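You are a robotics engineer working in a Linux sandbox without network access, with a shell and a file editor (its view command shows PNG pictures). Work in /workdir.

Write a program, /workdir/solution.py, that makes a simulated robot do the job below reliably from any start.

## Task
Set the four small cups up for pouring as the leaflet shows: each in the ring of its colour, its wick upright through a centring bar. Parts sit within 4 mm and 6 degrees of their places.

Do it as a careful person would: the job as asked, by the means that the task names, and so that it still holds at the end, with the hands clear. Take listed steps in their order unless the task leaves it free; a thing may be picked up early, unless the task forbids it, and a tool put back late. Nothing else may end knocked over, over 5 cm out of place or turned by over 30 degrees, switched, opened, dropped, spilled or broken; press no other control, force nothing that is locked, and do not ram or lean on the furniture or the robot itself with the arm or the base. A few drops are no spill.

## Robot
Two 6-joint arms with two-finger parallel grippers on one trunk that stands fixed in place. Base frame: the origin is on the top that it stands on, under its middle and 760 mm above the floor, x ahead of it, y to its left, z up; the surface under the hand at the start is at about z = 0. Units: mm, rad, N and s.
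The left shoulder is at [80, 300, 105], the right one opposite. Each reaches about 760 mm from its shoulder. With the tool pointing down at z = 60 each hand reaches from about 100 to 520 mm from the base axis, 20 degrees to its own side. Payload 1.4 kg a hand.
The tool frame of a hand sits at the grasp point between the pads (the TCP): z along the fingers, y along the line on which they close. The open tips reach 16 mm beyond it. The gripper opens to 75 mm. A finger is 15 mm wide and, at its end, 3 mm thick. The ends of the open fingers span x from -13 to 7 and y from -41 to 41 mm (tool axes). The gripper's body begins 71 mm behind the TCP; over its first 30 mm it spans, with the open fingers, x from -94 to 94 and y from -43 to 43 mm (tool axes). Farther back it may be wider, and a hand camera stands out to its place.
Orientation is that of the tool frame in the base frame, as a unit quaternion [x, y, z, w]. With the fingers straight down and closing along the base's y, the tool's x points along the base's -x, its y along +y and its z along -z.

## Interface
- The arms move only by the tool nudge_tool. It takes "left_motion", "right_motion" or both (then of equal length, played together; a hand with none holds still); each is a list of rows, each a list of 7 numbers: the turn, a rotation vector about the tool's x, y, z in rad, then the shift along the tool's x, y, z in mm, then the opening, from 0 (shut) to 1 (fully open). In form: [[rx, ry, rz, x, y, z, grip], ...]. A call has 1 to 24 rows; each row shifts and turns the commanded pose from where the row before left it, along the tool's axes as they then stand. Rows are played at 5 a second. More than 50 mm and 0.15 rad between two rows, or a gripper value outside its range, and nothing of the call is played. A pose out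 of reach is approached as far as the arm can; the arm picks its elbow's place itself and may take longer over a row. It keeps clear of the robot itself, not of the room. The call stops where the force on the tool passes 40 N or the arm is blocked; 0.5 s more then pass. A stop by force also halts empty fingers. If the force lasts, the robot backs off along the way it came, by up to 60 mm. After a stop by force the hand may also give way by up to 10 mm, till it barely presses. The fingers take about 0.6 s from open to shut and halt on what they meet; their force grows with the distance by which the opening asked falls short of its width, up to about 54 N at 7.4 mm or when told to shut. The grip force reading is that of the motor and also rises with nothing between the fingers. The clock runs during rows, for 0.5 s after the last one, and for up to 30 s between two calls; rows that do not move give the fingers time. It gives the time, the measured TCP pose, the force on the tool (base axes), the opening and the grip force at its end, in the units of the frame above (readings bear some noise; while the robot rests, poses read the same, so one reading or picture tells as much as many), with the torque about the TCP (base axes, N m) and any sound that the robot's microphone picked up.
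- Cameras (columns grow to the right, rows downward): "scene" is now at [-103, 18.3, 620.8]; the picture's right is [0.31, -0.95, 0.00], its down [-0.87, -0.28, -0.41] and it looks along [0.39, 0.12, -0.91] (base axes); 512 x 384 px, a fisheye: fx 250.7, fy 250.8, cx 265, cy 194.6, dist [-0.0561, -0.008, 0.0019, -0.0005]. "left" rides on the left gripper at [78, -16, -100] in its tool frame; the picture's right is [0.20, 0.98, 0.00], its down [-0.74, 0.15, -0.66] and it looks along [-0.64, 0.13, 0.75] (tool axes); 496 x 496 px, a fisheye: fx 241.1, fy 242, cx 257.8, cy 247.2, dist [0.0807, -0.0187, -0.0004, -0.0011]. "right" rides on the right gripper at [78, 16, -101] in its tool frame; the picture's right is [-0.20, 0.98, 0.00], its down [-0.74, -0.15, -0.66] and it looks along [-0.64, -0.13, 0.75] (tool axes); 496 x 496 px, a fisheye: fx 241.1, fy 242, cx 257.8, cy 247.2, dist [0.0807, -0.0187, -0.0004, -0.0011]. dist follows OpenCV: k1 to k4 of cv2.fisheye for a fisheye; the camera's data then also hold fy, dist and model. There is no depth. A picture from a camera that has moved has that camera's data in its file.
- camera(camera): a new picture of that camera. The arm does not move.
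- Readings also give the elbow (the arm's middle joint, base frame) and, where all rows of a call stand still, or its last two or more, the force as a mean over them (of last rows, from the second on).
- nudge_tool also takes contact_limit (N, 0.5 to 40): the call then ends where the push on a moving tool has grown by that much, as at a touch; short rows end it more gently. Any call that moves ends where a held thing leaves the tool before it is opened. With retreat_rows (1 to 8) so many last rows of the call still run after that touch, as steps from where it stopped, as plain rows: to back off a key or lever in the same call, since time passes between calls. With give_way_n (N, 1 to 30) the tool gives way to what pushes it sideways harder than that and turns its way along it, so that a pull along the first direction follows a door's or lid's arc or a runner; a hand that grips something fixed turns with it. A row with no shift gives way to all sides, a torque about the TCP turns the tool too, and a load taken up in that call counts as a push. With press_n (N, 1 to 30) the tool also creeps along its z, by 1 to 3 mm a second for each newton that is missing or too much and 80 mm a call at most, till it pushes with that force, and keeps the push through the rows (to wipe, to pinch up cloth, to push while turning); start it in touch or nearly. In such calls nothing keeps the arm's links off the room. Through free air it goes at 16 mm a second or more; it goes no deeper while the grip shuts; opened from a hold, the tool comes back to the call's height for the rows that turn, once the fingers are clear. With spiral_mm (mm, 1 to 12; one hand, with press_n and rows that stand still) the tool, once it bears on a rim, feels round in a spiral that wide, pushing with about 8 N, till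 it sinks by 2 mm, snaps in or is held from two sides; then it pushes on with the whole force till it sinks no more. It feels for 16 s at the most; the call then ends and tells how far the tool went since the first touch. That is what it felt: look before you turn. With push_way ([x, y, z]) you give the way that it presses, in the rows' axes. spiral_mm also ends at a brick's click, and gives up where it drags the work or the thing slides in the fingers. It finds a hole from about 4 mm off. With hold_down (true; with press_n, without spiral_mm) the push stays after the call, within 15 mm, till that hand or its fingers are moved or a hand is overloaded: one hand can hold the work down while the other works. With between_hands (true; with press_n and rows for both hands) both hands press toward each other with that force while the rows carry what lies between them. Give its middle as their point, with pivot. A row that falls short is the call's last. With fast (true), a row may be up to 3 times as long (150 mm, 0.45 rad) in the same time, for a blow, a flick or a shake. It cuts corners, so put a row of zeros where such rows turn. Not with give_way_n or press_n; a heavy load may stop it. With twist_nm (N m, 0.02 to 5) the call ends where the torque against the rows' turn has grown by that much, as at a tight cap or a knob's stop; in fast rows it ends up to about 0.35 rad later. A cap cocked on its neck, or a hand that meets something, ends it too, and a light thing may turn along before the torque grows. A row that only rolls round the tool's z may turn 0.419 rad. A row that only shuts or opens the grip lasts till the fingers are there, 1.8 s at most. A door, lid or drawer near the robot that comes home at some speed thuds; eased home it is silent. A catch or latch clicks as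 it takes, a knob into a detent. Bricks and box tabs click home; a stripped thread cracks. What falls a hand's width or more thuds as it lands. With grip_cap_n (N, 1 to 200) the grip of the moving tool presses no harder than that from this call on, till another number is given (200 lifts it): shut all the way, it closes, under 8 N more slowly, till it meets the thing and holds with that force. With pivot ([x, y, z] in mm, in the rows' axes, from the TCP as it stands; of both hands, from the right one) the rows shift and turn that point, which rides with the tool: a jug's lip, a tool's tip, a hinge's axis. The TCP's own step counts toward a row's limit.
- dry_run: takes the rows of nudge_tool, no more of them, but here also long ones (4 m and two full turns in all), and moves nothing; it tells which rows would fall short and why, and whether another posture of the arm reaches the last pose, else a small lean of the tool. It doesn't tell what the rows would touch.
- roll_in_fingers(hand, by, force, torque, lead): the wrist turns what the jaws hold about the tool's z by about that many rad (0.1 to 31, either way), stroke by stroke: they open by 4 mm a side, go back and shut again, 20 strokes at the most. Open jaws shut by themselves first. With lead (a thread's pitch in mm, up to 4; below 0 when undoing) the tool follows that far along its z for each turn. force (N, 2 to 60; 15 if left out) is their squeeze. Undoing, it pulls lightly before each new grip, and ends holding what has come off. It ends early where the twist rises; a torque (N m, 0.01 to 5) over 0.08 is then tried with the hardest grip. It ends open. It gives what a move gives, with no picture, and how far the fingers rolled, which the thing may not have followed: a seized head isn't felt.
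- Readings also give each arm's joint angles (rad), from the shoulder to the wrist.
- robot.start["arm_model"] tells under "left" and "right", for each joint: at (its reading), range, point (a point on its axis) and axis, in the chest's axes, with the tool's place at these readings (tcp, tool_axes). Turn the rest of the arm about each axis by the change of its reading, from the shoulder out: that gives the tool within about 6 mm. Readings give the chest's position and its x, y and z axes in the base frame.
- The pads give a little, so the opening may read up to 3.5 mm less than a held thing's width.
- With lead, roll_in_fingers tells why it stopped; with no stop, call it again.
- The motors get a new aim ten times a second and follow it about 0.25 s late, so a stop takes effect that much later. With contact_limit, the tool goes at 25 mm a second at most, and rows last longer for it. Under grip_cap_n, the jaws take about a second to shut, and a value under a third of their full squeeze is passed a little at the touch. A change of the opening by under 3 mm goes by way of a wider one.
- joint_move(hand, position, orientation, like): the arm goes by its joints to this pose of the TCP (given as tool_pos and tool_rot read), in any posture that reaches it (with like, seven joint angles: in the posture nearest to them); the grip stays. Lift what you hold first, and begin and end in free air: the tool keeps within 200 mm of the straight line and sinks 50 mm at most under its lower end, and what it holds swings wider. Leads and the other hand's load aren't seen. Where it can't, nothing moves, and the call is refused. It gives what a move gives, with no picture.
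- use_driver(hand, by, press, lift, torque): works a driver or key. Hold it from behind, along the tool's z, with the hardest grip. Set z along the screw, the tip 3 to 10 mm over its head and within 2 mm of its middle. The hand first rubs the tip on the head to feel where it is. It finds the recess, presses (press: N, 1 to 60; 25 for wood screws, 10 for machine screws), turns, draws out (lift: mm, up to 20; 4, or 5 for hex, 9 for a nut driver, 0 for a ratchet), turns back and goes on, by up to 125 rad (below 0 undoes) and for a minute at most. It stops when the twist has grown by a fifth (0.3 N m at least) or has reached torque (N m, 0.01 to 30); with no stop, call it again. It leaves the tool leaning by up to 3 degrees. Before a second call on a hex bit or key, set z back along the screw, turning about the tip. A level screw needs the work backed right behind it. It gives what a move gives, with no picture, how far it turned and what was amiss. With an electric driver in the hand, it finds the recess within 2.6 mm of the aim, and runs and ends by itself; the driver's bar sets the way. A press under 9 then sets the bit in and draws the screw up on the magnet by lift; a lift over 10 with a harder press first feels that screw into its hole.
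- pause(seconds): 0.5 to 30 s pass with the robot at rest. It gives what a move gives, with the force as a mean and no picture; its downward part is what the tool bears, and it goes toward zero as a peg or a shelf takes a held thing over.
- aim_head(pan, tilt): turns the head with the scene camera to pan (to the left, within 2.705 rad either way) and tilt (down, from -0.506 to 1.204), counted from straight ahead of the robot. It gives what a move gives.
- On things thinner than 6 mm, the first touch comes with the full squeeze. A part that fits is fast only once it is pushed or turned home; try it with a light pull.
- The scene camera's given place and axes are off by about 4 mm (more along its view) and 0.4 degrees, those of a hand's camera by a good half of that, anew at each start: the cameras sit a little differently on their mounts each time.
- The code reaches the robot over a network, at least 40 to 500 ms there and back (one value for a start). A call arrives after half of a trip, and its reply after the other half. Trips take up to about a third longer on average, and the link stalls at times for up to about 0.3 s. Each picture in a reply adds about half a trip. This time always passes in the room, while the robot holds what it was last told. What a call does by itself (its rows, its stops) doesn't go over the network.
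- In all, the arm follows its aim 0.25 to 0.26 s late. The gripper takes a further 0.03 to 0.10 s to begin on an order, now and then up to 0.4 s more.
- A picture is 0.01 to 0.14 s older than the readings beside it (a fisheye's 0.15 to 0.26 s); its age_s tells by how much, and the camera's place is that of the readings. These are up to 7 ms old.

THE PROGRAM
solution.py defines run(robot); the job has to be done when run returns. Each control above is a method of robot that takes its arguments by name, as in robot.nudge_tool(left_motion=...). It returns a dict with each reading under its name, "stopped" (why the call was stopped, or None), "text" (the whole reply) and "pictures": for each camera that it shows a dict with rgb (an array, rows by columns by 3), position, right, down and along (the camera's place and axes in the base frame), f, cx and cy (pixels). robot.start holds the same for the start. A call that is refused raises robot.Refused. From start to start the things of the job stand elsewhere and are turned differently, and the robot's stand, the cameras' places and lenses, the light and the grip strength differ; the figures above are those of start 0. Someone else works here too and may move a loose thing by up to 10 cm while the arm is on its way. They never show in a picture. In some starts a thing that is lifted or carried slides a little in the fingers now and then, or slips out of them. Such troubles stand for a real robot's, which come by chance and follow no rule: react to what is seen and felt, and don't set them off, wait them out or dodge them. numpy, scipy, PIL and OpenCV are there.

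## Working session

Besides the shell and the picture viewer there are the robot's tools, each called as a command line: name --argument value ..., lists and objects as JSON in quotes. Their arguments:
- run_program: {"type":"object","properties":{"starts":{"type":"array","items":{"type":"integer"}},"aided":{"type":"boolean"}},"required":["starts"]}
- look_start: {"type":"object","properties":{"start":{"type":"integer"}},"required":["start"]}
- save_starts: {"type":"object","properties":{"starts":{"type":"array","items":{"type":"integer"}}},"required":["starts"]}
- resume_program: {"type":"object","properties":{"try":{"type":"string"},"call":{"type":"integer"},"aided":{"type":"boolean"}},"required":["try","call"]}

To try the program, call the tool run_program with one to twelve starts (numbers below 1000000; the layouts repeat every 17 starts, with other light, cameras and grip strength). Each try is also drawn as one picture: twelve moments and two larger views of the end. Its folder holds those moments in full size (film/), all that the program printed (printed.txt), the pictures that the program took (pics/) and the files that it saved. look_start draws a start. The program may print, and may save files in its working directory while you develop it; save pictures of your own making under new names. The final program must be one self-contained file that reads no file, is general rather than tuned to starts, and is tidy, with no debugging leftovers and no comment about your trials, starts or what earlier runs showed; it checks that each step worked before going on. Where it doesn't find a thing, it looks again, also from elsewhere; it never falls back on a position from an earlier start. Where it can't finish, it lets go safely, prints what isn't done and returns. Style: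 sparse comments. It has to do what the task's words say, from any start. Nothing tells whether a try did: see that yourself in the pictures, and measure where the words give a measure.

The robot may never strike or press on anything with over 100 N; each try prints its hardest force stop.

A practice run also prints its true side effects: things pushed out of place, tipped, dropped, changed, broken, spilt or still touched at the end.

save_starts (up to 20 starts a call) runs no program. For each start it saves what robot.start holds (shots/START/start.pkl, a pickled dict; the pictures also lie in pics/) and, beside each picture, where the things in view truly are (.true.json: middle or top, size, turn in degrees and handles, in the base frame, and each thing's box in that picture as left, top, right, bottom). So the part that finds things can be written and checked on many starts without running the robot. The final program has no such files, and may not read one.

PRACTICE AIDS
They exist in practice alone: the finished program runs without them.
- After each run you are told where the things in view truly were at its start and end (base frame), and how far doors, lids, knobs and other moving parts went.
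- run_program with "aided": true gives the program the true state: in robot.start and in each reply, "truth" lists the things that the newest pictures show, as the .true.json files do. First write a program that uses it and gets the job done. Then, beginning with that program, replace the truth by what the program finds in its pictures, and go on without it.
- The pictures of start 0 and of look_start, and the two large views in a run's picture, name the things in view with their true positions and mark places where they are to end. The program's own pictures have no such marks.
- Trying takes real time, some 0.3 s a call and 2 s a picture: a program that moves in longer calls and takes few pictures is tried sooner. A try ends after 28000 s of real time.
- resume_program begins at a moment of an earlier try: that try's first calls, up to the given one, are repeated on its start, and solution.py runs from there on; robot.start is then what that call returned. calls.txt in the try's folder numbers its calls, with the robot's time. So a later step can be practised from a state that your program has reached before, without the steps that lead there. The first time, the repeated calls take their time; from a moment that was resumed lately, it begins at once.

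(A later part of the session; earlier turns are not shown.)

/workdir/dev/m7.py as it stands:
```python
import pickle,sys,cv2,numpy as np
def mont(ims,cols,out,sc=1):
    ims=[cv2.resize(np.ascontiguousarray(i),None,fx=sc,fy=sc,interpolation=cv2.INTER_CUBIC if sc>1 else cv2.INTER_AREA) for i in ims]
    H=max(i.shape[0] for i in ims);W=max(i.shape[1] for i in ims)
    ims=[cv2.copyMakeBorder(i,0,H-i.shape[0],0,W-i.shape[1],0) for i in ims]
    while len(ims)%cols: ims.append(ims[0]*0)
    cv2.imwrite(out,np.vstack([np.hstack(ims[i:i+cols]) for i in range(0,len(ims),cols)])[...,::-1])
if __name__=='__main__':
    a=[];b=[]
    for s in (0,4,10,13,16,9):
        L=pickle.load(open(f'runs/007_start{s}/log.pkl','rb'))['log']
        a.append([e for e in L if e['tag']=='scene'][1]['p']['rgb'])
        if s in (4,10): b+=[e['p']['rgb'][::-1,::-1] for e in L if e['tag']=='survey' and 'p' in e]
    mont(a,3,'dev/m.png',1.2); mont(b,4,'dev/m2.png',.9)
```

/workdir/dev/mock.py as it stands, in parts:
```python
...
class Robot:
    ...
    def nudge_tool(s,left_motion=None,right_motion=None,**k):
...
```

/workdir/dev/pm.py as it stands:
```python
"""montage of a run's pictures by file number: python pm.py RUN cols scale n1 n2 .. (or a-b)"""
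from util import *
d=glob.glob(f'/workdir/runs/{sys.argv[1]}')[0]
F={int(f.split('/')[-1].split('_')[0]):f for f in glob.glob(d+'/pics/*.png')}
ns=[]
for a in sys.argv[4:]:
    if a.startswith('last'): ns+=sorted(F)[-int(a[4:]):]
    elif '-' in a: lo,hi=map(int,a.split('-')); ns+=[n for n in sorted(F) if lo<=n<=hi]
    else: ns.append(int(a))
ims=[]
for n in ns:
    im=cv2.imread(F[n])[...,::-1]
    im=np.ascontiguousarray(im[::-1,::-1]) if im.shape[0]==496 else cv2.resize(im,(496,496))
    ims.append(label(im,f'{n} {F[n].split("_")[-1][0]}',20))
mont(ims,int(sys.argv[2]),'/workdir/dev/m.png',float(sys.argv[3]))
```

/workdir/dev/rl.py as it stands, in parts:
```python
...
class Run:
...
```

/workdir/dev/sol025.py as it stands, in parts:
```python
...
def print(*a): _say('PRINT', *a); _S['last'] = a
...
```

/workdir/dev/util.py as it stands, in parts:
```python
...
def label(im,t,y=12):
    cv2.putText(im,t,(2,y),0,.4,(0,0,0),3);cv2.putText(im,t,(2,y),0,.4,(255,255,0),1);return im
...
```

View /workdir/dev/m.png

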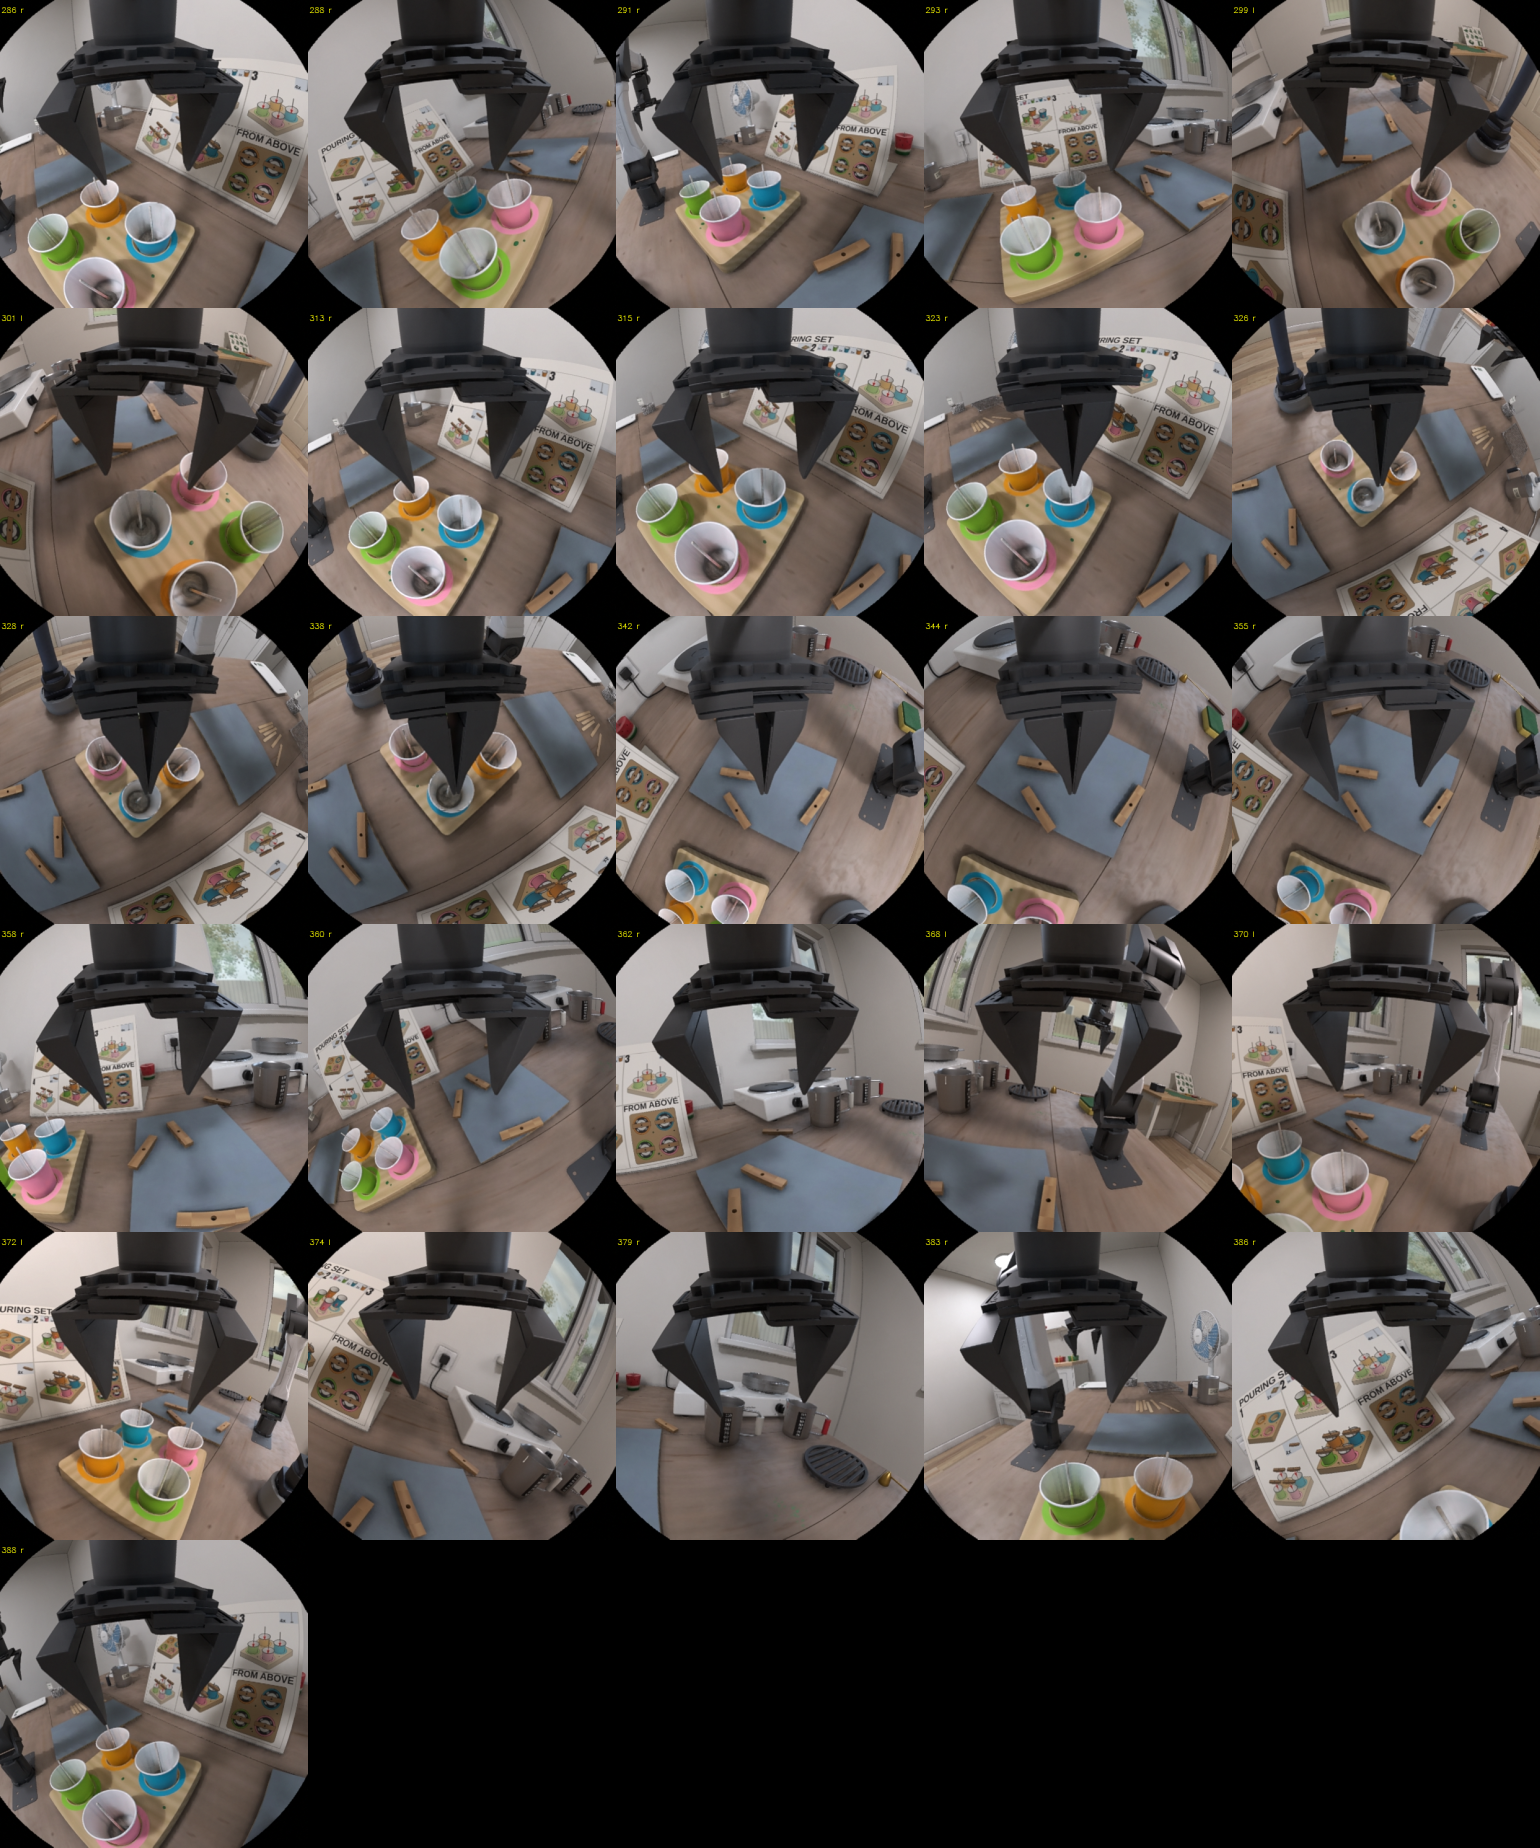

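```bash
cd /workdir/dev; cat > pz.py <<'EOF'
"""zoomed montage: python pz.py RUN x y half cols n..."""
from util import *
d=glob.glob(f'/workdir/runs/{sys.argv[1]}')[0]
F={int(f.split('/')[-1].split('_')[0]):f for f in glob.glob(d+'/pics/*.png')}
x,y,h,cols=map(int,sys.argv[2:6]); ims=[]
for n in map(int,sys.argv[6:]):
    im=cv2.imread(F[n])[...,::-1][::-1,::-1]
    im=cv2.resize(np.ascontiguousarray(im[y-h:y+h,x-h:x+h]),(450,450),interpolation=cv2.INTER_CUBIC)
    ims.append(label(im,f'{n}',20))
mont(ims,cols,'/workdir/dev/m.png',1)
EOF
rm -f m.png; python pz.py 027_start348 240 300 70 3 277 315 323 326 328 338 342 344 275; sed -n 252,302p ../runs/027_start348/calls.txt | tr '\n' ';'; cat ../runs/027_start348/pics/323_right.json
```

```text
252 499.5 s camera;253 503.5 s nudge_tool;254 503.6 s camera;255 509.6 s nudge_tool;256 510.4 s nudge_tool;257 511.3 s joint_move;258 516.7 s nudge_tool;259 519.7 s nudge_tool;260 520.0 s camera;261 522.0 s nudge_tool;262 522.1 s camera;263 523.9 s nudge_tool;264 525.9 s nudge_tool;265 528.9 s nudge_tool;266 529.7 s joint_move;267 531.7 s nudge_tool;268 537.5 s nudge_tool;269 540.9 s nudge_tool;270 541.9 s joint_move;271 547.3 s nudge_tool;272 549.1 s nudge_tool;273 549.1 s camera;274 551.4 s nudge_tool;275 551.5 s camera;276 553.1 s nudge_tool;277 554.5 s nudge_tool;278 556.7 s nudge_tool;279 558.0 s nudge_tool;280 561.0 s nudge_tool;281 563.0 s nudge_tool;282 563.1 s camera;283 568.9 s nudge_tool;284 569.6 s nudge_tool;285 569.7 s camera;286 571.8 s nudge_tool;287 571.9 s camera;288 574.0 s nudge_tool;289 575.2 s nudge_tool;290 576.4 s nudge_tool;291 577.6 s nudge_tool;292 578.8 s nudge_tool;293 580.0 s nudge_tool;294 584.0 s nudge_tool;295 585.8 s nudge_tool;296 585.8 s camera;297 595.1 s nudge_tool;298 600.5 s nudge_tool;299 601.3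 s nudge_tool;300 601.4 s camera;301 604.0 s nudge_tool;302 604.1 s camera;{"position": [226.0, -28.9, 211.3], "right": [-0.6707, 0.7381, 0.0732], "down": [0.5288, 0.4067, 0.7449], "along": [0.5201, 0.5383, -0.6631], "f": 241.1, "cx": 257.8, "cy": 247.2, "fy": 242.0, "dist": [0.0807, -0.0187, -0.0004, -0.0011], "model": "fisheye", "age_s": 0.256}
```

View /workdir/dev/m.png

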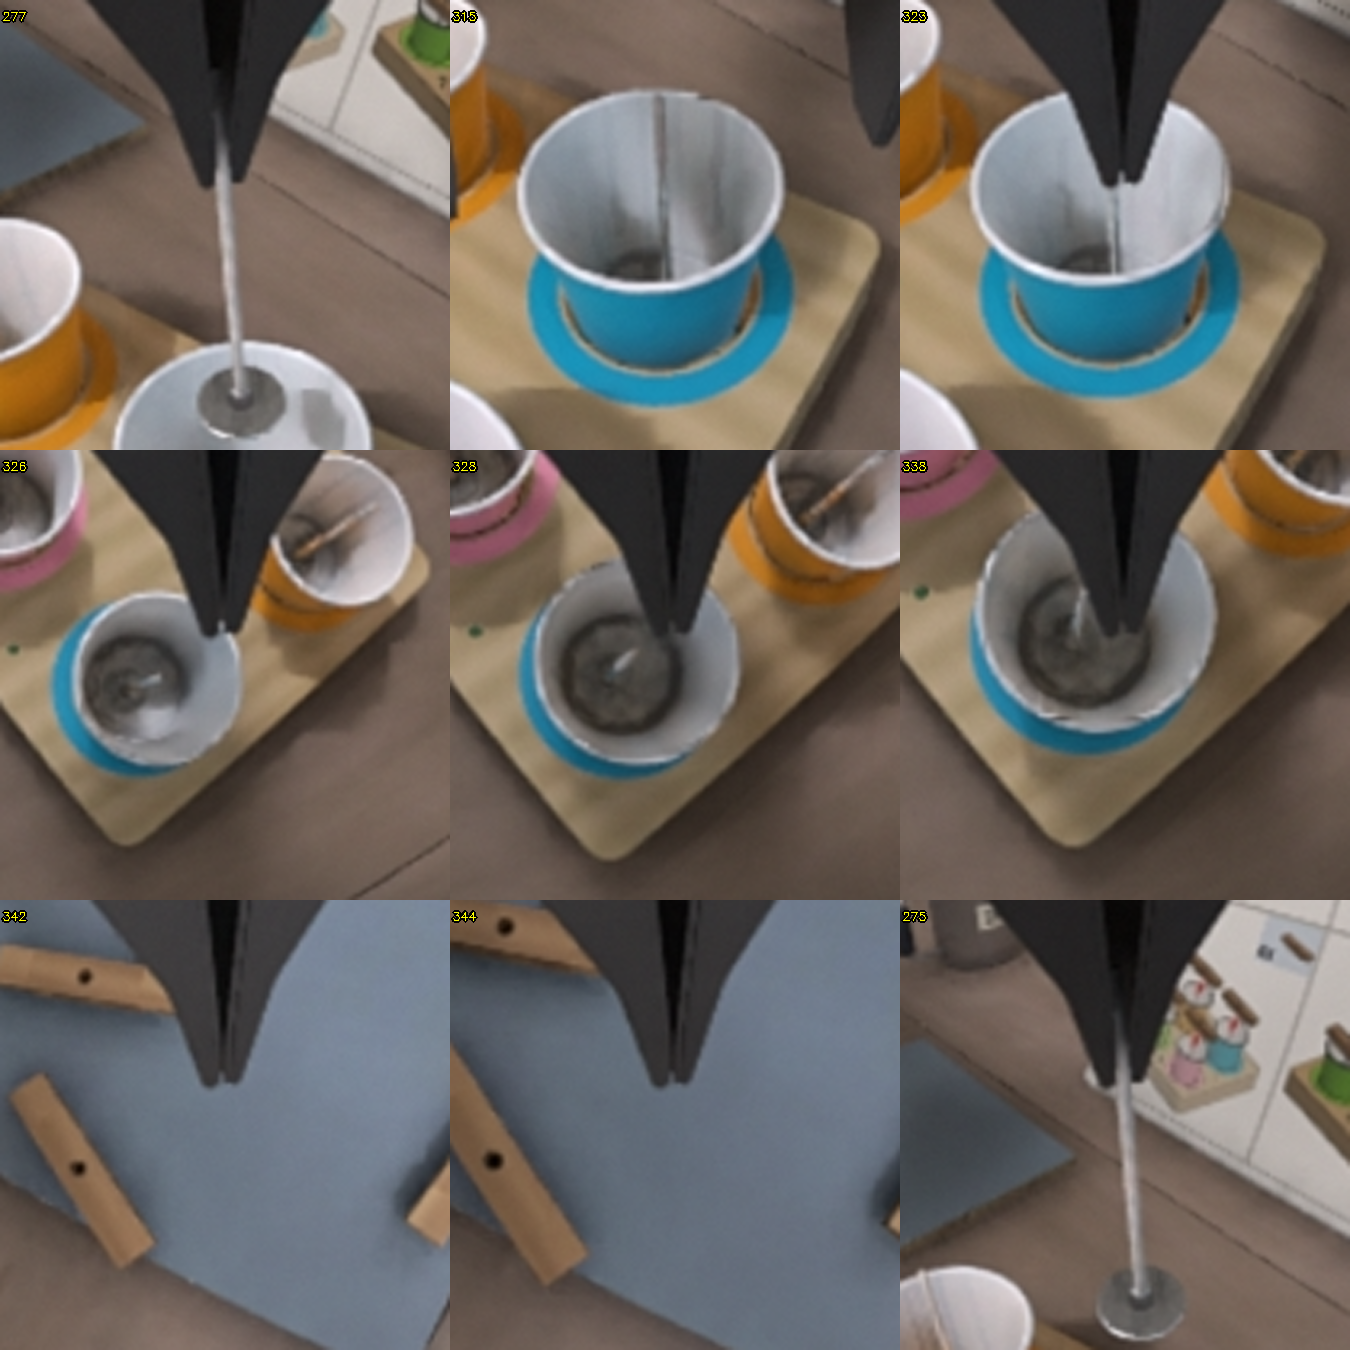

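```bash
cd /workdir/dev; cat > x91.py <<'EOF'
from rl import *
W=[]
for d in sorted(glob.glob('/workdir/runs/02[356]_*')):
    if not os.path.exists(d+'/log.pkl'): continue
    r=Run(d.split('/')[-1]); out=[]
    for i,(name,k,rep) in enumerate(r.calls):
        if name=='nudge_tool' and k.get('grip_cap_n')==12 and rep:
            h='left' if k.get('left_motion') else 'right'
            seq=[]
            for n2,k2,r2 in r.calls[i:i+14]:
                if n2=='nudge_tool' and r2:
                    m=k2.get(h+'_motion')
                    if not m or m[-1][6]>0: break
                    seq.append((r2[h+'_width'],r2[h+'_gripper_force']))
            w=np.array(seq); out.append(f'{h[0]}{w[0,0]:.1f}/{w[:,0].min():.1f}-{w[:,0].max():.1f}(F{w[0,1]:.0f})')
    print(d[-12:],' '.join(out))
EOF
timeout 500 python x91.py; grep -l "missed\|left the fingers" ../runs/*/printed.txt | tail -20
```

```text
023_start184 r2.1/2.1-2.1(F13) r1.9/1.9-1.9(F11) r2.1/2.1-2.1(F11) r2.3/2.3-2.3(F13)
023_start186 r1.9/1.9-1.9(F13) r2.2/2.2-2.2(F11) r1.7/1.7-2.3(F12) r2.1/2.1-2.1(F11) r2.2/2.2-2.2(F12)
023_start187 r1.7/1.7-1.7(F14) r2.0/2.0-2.1(F14) r2.0/2.0-2.0(F14) r2.0/2.0-2.0(F15)
023_start190 r2.0/2.0-2.0(F14) l2.1/2.1-2.1(F14) r2.3/2.1-2.3(F11) r1.6/1.6-1.6(F23) r1.9/1.9-1.9(F11)
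023_start193 r1.9/1.9-1.9(F11) r1.8/1.8-1.8(F15) r1.6/1.6-1.9(F14) r1.7/1.7-1.7(F31)
023_start195 r2.0/2.0-2.0(F8) r2.1/2.1-2.1(F13) r1.9/1.8-1.9(F10) r1.7/1.7-1.7(F31)
023_start198 r1.8/1.8-1.8(F13) r1.6/1.6-1.6(F14) l2.1/2.1-2.1(F14) r1.9/1.9-1.9(F14) r2.1/2.1-2.1(F11)
023_start203 r1.4/1.4-1.4(F28) r2.0/2.0-2.0(F11) r2.4/2.4-2.4(F10) r1.3/1.3-1.3(F32)
025_start205 r1.7/1.7-1.7(F13) r1.9/1.7-1.9(F11) r1.9/1.9-1.9(F12) r2.0/2.0-2.0(F11) r2.1/2.1-2.1(F12)
025_start206 r1.6/1.6-1.7(F13) l2.2/2.2-2.2(F11) l1.7/1.7-1.9(F9) r1.8/1.8-1.9(F10) r1.8/1.8-1.8(F10) r2.0/2.0-2.0(F13)
025_start208 r1.7/1.7-1.7(F12) r1.9/1.9-1.9(F10) r2.0/2.0-2.0(F11) r1.9/1.9-2.1(F9)
025_start209 r1.5/1.4-1.5(F12) l1.4/1.4-1.4(F12) r2.0/2.0-2.1(F10) l2.2/2.2-2.2(F11) r2.0/2.0-2.0(F13) r1.5/1.5-1.5(F19)
025_start210 r2.1/2.1-2.1(F12) r2.4/2.4-2.4(F12) r1.4/1.4-1.4(F33) r1.9/1.9-1.9(F14)
025_start211 r1.4/1.4-1.4(F31) r1.6/1.6-1.8(F14) r1.3/1.3-1.3(F38) r1.3/1.3-2.2(F30)
025_start213 r1.9/1.9-1.9(F14) r1.8/1.8-1.8(F15) r1.6/1.6-1.6(F22) r1.7/1.7-1.7(F14)
025_start214 r1.7/1.7-1.7(F14) r2.2/2.2-2.3(F13) r1.5/1.5-2.0(F14) l2.1/2.1-2.1(F10) r2.3/2.3-2.3(F10)
025_start216 r2.2/2.2-2.2(F8) r1.8/1.8-1.8(F11) r1.9/1.9-1.9(F13) r1.3/1.3-1.3(F21)
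025_start217 r1.5/1.5-1.5(F24) r1.7/1.7-1.7(F12) l1.8/1.8-1.8(F9) r1.9/1.9-1.9(F16) r2.0/2.0-2.0(F11)
025_start219 r1.9/1.9-1.9(F14) r1.9/1.9-1.9(F15) r1.8/1.8-1.8(F13) r1.4/1.4-1.4(F32)
025_start220 r1.6/1.6-1.6(F12) r1.8/1.8-1.8(F10) r2.0/2.0-2.0(F19) r1.9/1.9-1.9(F10)
026_start306 r1.6/1.6-1.8(F13) r2.1/2.1-2.1(F14) l2.1/2.1-2.1(F9) r1.9/1.9-1.9(F14) r1.5/1.5-1.6(F24)
026_start308 r1.5/1.5-1.8(F13) r1.6/1.6-2.1(F8) r2.0/2.0-2.0(F11) l2.0/2.0-2.0(F7) r1.9/1.9-1.9(F14) l2.2/2.0-2.2(F7)
026_start309 r1.6/1.5-1.6(F30) r1.6/1.4-1.6(F31) r1.4/1.4-1.4(F35) r1.4/1.4-1.7(F27)
026_start310 r1.8/1.8-1.8(F13) r1.8/1.8-1.8(F15) r1.9/1.9-1.9(F13) r1.8/1.8-1.8(F10)
026_start312 r1.9/1.9-1.9(F12) r2.0/2.0-2.0(F13) r2.2/2.2-2.2(F12) r2.5/2.5-2.5(F8)
026_start313 r1.8/1.8-1.8(F12) r2.2/2.2-2.2(F12) r2.1/2.1-2.1(F8) r1.3/1.3-1.3(F28)
026_start315 r1.7/1.7-1.7(F14) r1.7/1.7-1.7(F38) r1.6/1.6-1.6(F16) r2.1/2.1-2.1(F14)
026_start316 r1.7/1.7-1.7(F14) r1.7/1.7-1.9(F14) r1.5/1.5-1.5(F30) r2.2/2.2-2.2(F12)
026_start317 r2.2/2.2-2.2(F11) r2.3/2.3-2.3(F11) r1.6/1.6-1.6(F13) r1.4/1.4-1.4(F12)
026_start320 r1.6/1.6-1.7(F14) r1.8/1.8-1.8(F13) r2.1/2.1-2.1(F12) r2.1/2.1-2.1(F8)
026_start321 r1.8/1.8-2.0(F14) r2.0/2.0-2.0(F14) r1.9/1.9-1.9(F14) r1.7/1.7-1.7(F32)
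026_start322 r2.0/2.0-2.0(F18) r2.0/2.0-2.0(F13) r2.1/2.1-2.1(F14) r2.3/2.3-2.3(F11)
../runs/008_start1/printed.txt
../runs/012_start8/printed.txt
../runs/013_start15/printed.txt
```

```bash
cd /workdir; cp solution.py dev/solution_027.py; rm -rf dev/src_027; cp -r src dev/src_027; cat > solution.py <<'EOF'
def run(robot):
    s = robot.start
    print({k: v for k, v in s.items() if k.startswith("right_") and "joint" not in k})
    for t in s.get("truth") or []:
        if "wick" in t["name"] and "board" not in t["name"] and "bar" not in t["name"] or "jig" in t["name"] or "cup" in t["name"]:
            print(t["name"], t["centre"], t.get("size"), t.get("yaw"))
    r = robot.nudge_tool(right_motion=[[0, 0, 0, 0, 0, -20, 0]] * 2)
    print("lifted", r["right_width"], r["right_gripper_force"])
    for hand in ("right", "left"):
        for cap in (12, 12, 12, 12, 12, 15, 1.8, 20, 30):
            robot.nudge_tool(**{hand + "_motion": [[0] * 6 + [24 / 75]] * 3})
            r = robot.nudge_tool(**{hand + "_motion": [[0] * 7] * 7}, grip_cap_n=cap)
            r2 = robot.nudge_tool(**{hand + "_motion": [[0] * 7] * 3})
            print(hand, cap, r[hand + "_width"], r[hand + "_gripper_force"], r2[hand + "_width"], r2[hand + "_gripper_force"])
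EOF
```

```text
(no output)
```

resume_program --try "027_start348" --call 282 --aided true

```text
start 348: the program ran to its end; ended at 669 s after 55 calls; force stops 0; side effects: none; picture: runs/028_start348/film.png
truly, at the start (base frame, mm): pouring jig middle [249.0, 105.0, 14.0], turned -75.0 degrees; small casting cup middle [301.0, 317.0, 40.0], turned 163.0 degrees; short waxed wick middle [223.0, -241.0, 52.0], turned -85.0 degrees; wick centring bar middle [187.0, -174.0, 15.0], turned 82.0 degrees; small casting cup middle [174.0, 447.0, 40.0], turned 11.0 degrees; short waxed wick middle [282.0, -235.0, 52.0], turned -85.0 degrees; wick centring bar middle [308.0, -92.0, 15.0], turned -22.0 degrees; small casting cup middle [403.0, 349.0, 40.0], turned -13.0 degrees; short waxed wick middle [342.0, -230.0, 52.0], turned -85.0 degrees; wick centring bar middle [347.0, -153.0, 15.0], turned -158.0 degrees; small casting cup middle [408.0, 443.0, 40.0], turned -150.0 degrees; short waxed wick middle [402.0, -224.0, 52.0], turned -85.0 degrees; wick centring bar middle [468.0, -269.0, 6.0], turned 46.0 degrees; steel wax pitcher middle [413.0, -426.0, 48.0], turned 60.0 degrees; casting cup board middle [292.0, 382.0, 5.0], turned -91.0 degrees; left hot plate heat dial middle [523.0, -395.0, 43.0], turned to 210.0 degrees (shut 210.0, open 0.0)
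truly, at the end (base frame, mm): pouring jig middle [249.0, 105.0, 14.0], turned -75.0 degrees; small casting cup middle [283.0, 162.0, 41.0], turned 117.0 degrees; short waxed wick middle [192.0, 138.0, 57.0], turned -13.0 degrees; wick centring bar middle [187.0, -174.0, 15.0], turned 82.0 degrees; small casting cup middle [306.0, 72.0, 41.0], turned -85.0 degrees; short waxed wick middle [214.0, 44.0, 57.0], turned -36.0 degrees; wick centring bar middle [308.0, -92.0, 15.0], turned -22.0 degrees; small casting cup middle [192.0, 139.0, 41.0], turned -121.0 degrees; short waxed wick middle [282.0, 163.0, 57.0], turned -40.0 degrees; wick centring bar middle [347.0, -153.0, 15.0], turned -158.0 degrees; small casting cup middle [216.0, 47.0, 41.0], turned 131.0 degrees; short waxed wick middle [305.0, 67.0, 57.0], turned -39.0 degrees; wick centring bar middle [468.0, -269.0, 6.0], turned 46.0 degrees; wick bar board middle [307.0, -175.0, 5.0], turned -85.0 degrees; craft stick middle [270.0, 585.0, 1.0], turned -92.0 degrees; craft stick middle [282.0, 574.0, 1.0], turned -91.0 degrees
truly, parts that move: left hot plate heat dial turns from 210 (shut) to 0 (open) degrees: 210 at the start, 210 to 210 on the way, 210 at the end
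{'right_tool_pos': [290.1, 37.4, 122.0], 'right_tool_rot': [-0.451, 0.89, 0.051, 0.052], 'right_ft_force': [-4.4, -5.9, -2.5], 'right_torque': [0.04, -0.02, -0.01], 'right_width': 0.8, 'right_gripper_force': 0.0, 'right_elbow': [159.4, -159.6, 322.3]}
pouring jig [249.0, 105.0, 14.0] [190.0, 190.0, 28.0] -75.0
small casting cup [283.0, 162.0, 41.0] [59.0, 59.0, 62.0] 117.0
short waxed wick [192.0, 138.0, 57.0] [20.0, 20.0, 86.0] -13.0
small casting cup [306.0, 72.0, 41.0] [59.0, 59.0, 62.0] -85.0
short waxed wick [214.0, 44.0, 57.0] [20.0, 20.0, 86.0] -36.0
small casting cup [192.0, 139.0, 41.0] [59.0, 59.0, 62.0] -121.0
short waxed wick [282.0, 163.0, 57.0] [20.0, 20.0, 86.0] -40.0
small casting cup [216.0, 47.0, 41.0] [59.0, 59.0, 62.0] 131.0
short waxed wick [305.0, 67.0, 57.0] [20.0, 20.0, 86.0] -39.0
lifted 0.8 0.1
right 12 0.2 0.1 0.2 0.0
right 12 0.1 0.1 0.1 0.1
right 12 1.1 0.1 1.1 0.0
right 12 0.0 0.1 0.0 0.1
right 12 0.1 10.6 0.1 10.6
right 15 0.0 0.0 0.0 0.0
right 1.8 0.0 10.4 0.0 10.6
right 20 0.3 0.1 0.3 0.0
right 30 0.0 30.5 0.0 30.6
left 12 0.3 10.7 0.3 10.5
left 12 0.2 0.1 0.2 0.0
left 12 0.0 6.1 0.0 6.1
left 12 0.1 0.1 0.1 0.1
left 12 0.8 0.0 0.8 0.0
left 15 0.1 0.0 0.1 0.1
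left 1.8 0.4 0.0 0.4 0.1
left 20 0.7 0.2 0.7 0.0
left 30 0.0 39.5 0.0 39.6
```

```bash
cd /workdir; cp dev/solution_027.py solution.py; cat runs/028*/printed.txt
```

```text
{'right_tool_pos': [290.1, 37.4, 122.0], 'right_tool_rot': [-0.451, 0.89, 0.051, 0.052], 'right_ft_force': [-4.4, -5.9, -2.5], 'right_torque': [0.04, -0.02, -0.01], 'right_width': 0.8, 'right_gripper_force': 0.0, 'right_elbow': [159.4, -159.6, 322.3]}
pouring jig [249.0, 105.0, 14.0] [190.0, 190.0, 28.0] -75.0
small casting cup [283.0, 162.0, 41.0] [59.0, 59.0, 62.0] 117.0
short waxed wick [192.0, 138.0, 57.0] [20.0, 20.0, 86.0] -13.0
small casting cup [306.0, 72.0, 41.0] [59.0, 59.0, 62.0] -85.0
short waxed wick [214.0, 44.0, 57.0] [20.0, 20.0, 86.0] -36.0
small casting cup [192.0, 139.0, 41.0] [59.0, 59.0, 62.0] -121.0
short waxed wick [282.0, 163.0, 57.0] [20.0, 20.0, 86.0] -40.0
small casting cup [216.0, 47.0, 41.0] [59.0, 59.0, 62.0] 131.0
short waxed wick [305.0, 67.0, 57.0] [20.0, 20.0, 86.0] -39.0
lifted 0.8 0.1
right 12 0.2 0.1 0.2 0.0
right 12 0.1 0.1 0.1 0.1
right 12 1.1 0.1 1.1 0.0
right 12 0.0 0.1 0.0 0.1
right 12 0.1 10.6 0.1 10.6
right 15 0.0 0.0 0.0 0.0
right 1.8 0.0 10.4 0.0 10.6
right 20 0.3 0.1 0.3 0.0
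right 30 0.0 30.5 0.0 30.6
left 12 0.3 10.7 0.3 10.5
left 12 0.2 0.1 0.2 0.0
left 12 0.0 6.1 0.0 6.1
left 12 0.1 0.1 0.1 0.1
left 12 0.8 0.0 0.8 0.0
left 15 0.1 0.0 0.1 0.1
left 1.8 0.4 0.0 0.4 0.1
left 20 0.7 0.2 0.7 0.0
left 30 0.0 39.5 0.0 39.6
```

```bash
cd /workdir/dev; cat > x92.py <<'EOF'
from rl import *
A={12:[],15:[],1.8:[]}
for d in sorted(glob.glob('/workdir/runs/02[356]_*')):
    if not os.path.exists(d+'/log.pkl'): continue
    r=Run(d.split('/')[-1])
    for i,(name,k,rep) in enumerate(r.calls):
        if name=='nudge_tool' and k.get('grip_cap_n') in A and rep:
            h='left' if k.get('left_motion') else 'right'
            for n2,k2,r2 in r.calls[i:i+60]:
                if n2 in('nudge_tool','joint_move') and r2:
                    m=k2.get(h+'_motion')
                    if n2=='nudge_tool' and (not m or m[-1][6]>0): break
                    A[k['grip_cap_n']].append((r2[h+'_width'],r2[h+'_gripper_force']))
for k,v in A.items():
    v=np.array(v); print(k,len(v),'width',np.percentile(v[:,0],[0,1,50,100]),'force',np.percentile(v[:,1],[0,.5,2,50,100])); print(v[np.argsort(v[:,0])[:6]].tolist(), v[np.argsort(v[:,1])[:6]].tolist())
EOF
timeout 500 python x92.py; ls ../runs/027_start356/pics | grep png | sort -n | awk -F_ '{printf "%s%s ", $1, substr($2,1,1)}'
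```

```text
12 1340 width [1.3 1.3 1.9 2.5] force [ 7.2  7.3  7.7 12.9 38.5]
[[1.3, 27.5], [1.3, 26.8], [1.3, 27.4], [1.3, 27.4], [1.3, 38.1], [1.3, 38.1]] [[2.0, 7.2], [2.2, 7.2], [1.6, 7.2], [2.1, 7.2], [1.6, 7.2], [1.6, 7.3]]
15 1616 width [10.6 10.7 15.7 18.2] force [ 8.8   9.01  9.6  15.3  24.9 ]
[[10.6, 24.7], [10.6, 24.8], [10.6, 24.7], [10.6, 24.7], [10.6, 24.1], [10.6, 24.5]] [[15.6, 8.8], [15.7, 8.8], [15.6, 8.8], [15.6, 8.8], [15.7, 8.8], [15.7, 8.9]]
1.8 1041 width [38.9 40.1 50.1 63.3] force [ 0.6  0.8  0.9  2.2 17.7]
[[38.9, 3.9], [39.2, 2.9], [39.2, 3.4], [39.3, 4.0], [39.3, 4.4], [39.3, 4.7]] [[52.3, 0.6], [52.5, 0.7], [52.3, 0.8], [52.3, 0.8], [50.5, 0.8], [50.3, 0.8]]
000l 000r 000s 008s 013l 016l 018l 021l 023l 027l 029l 038r 040r 043r 047r 049r 052r 057r 060r 063r 065r 072l 074l 082l 085l 087l 096l 099l 103l 105l 111l 113l 115l 121l 124l 126l 133l 135l 137l 149l 152l 154l 159l 162l 164l 173l 181r 187l 189l 197r 203l 205l 214l 217l 219l 221l 231l 237r 239r 246r 249r 251r 263r 266r 269r 271r 273r 275r 282l 284l 286l 298l 300l 302l 312l 315l 318l 324r 326r 332r 335r 337r 345r 347r 349r 354r 356r 358r 368r 370r 373r 375r 380r 383r 385r 392r 394r 397r 399r 404r 407r 409r 417r 419r 421r 423r 425r 430r 432r 435r 442r 444r 446r 448r 453r 455r 457r 460r 469r 472r 474r 484r 486r 503r 505r 507r 510r 517r 519r 523r 525r 532l 541r 543r 549r 551r 553r 556r 562r 571l 573l 575l 579l 587r 597l 602l 609r 611r 619l 624l 631r 633r 635r 644r 647r 649r 659r 661r 663r 670r 672r 674r 684r 686r 688r 695r 698r 700r 703r 712r 714r 
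```

View /workdir/runs/027_start356/film.png

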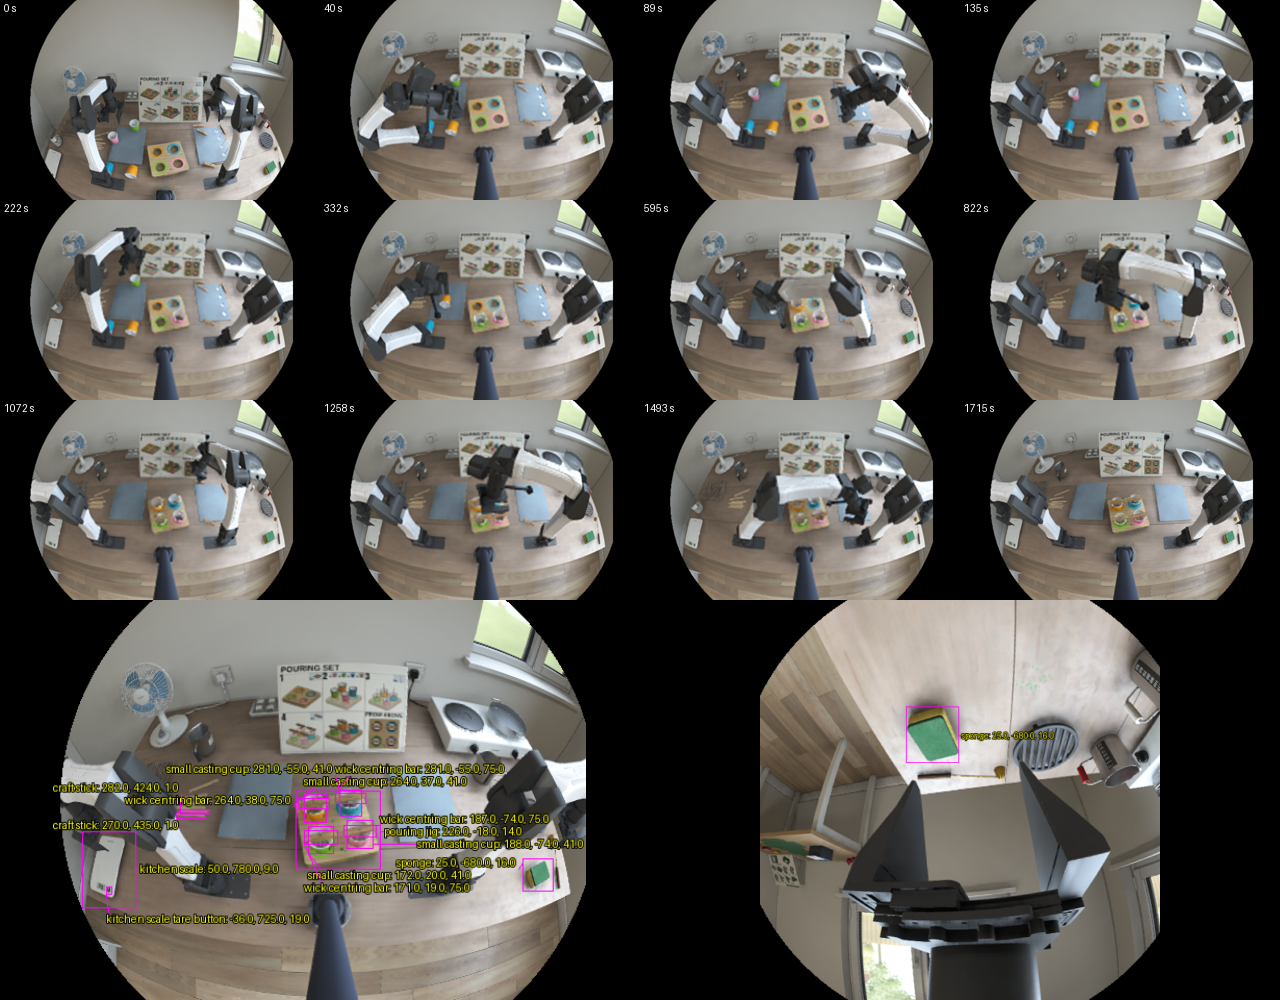

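```bash
cd /workdir/dev; rm -f m.png; python pm.py 027_start356 6 0.52 442-649
```

```text
(no output)
```

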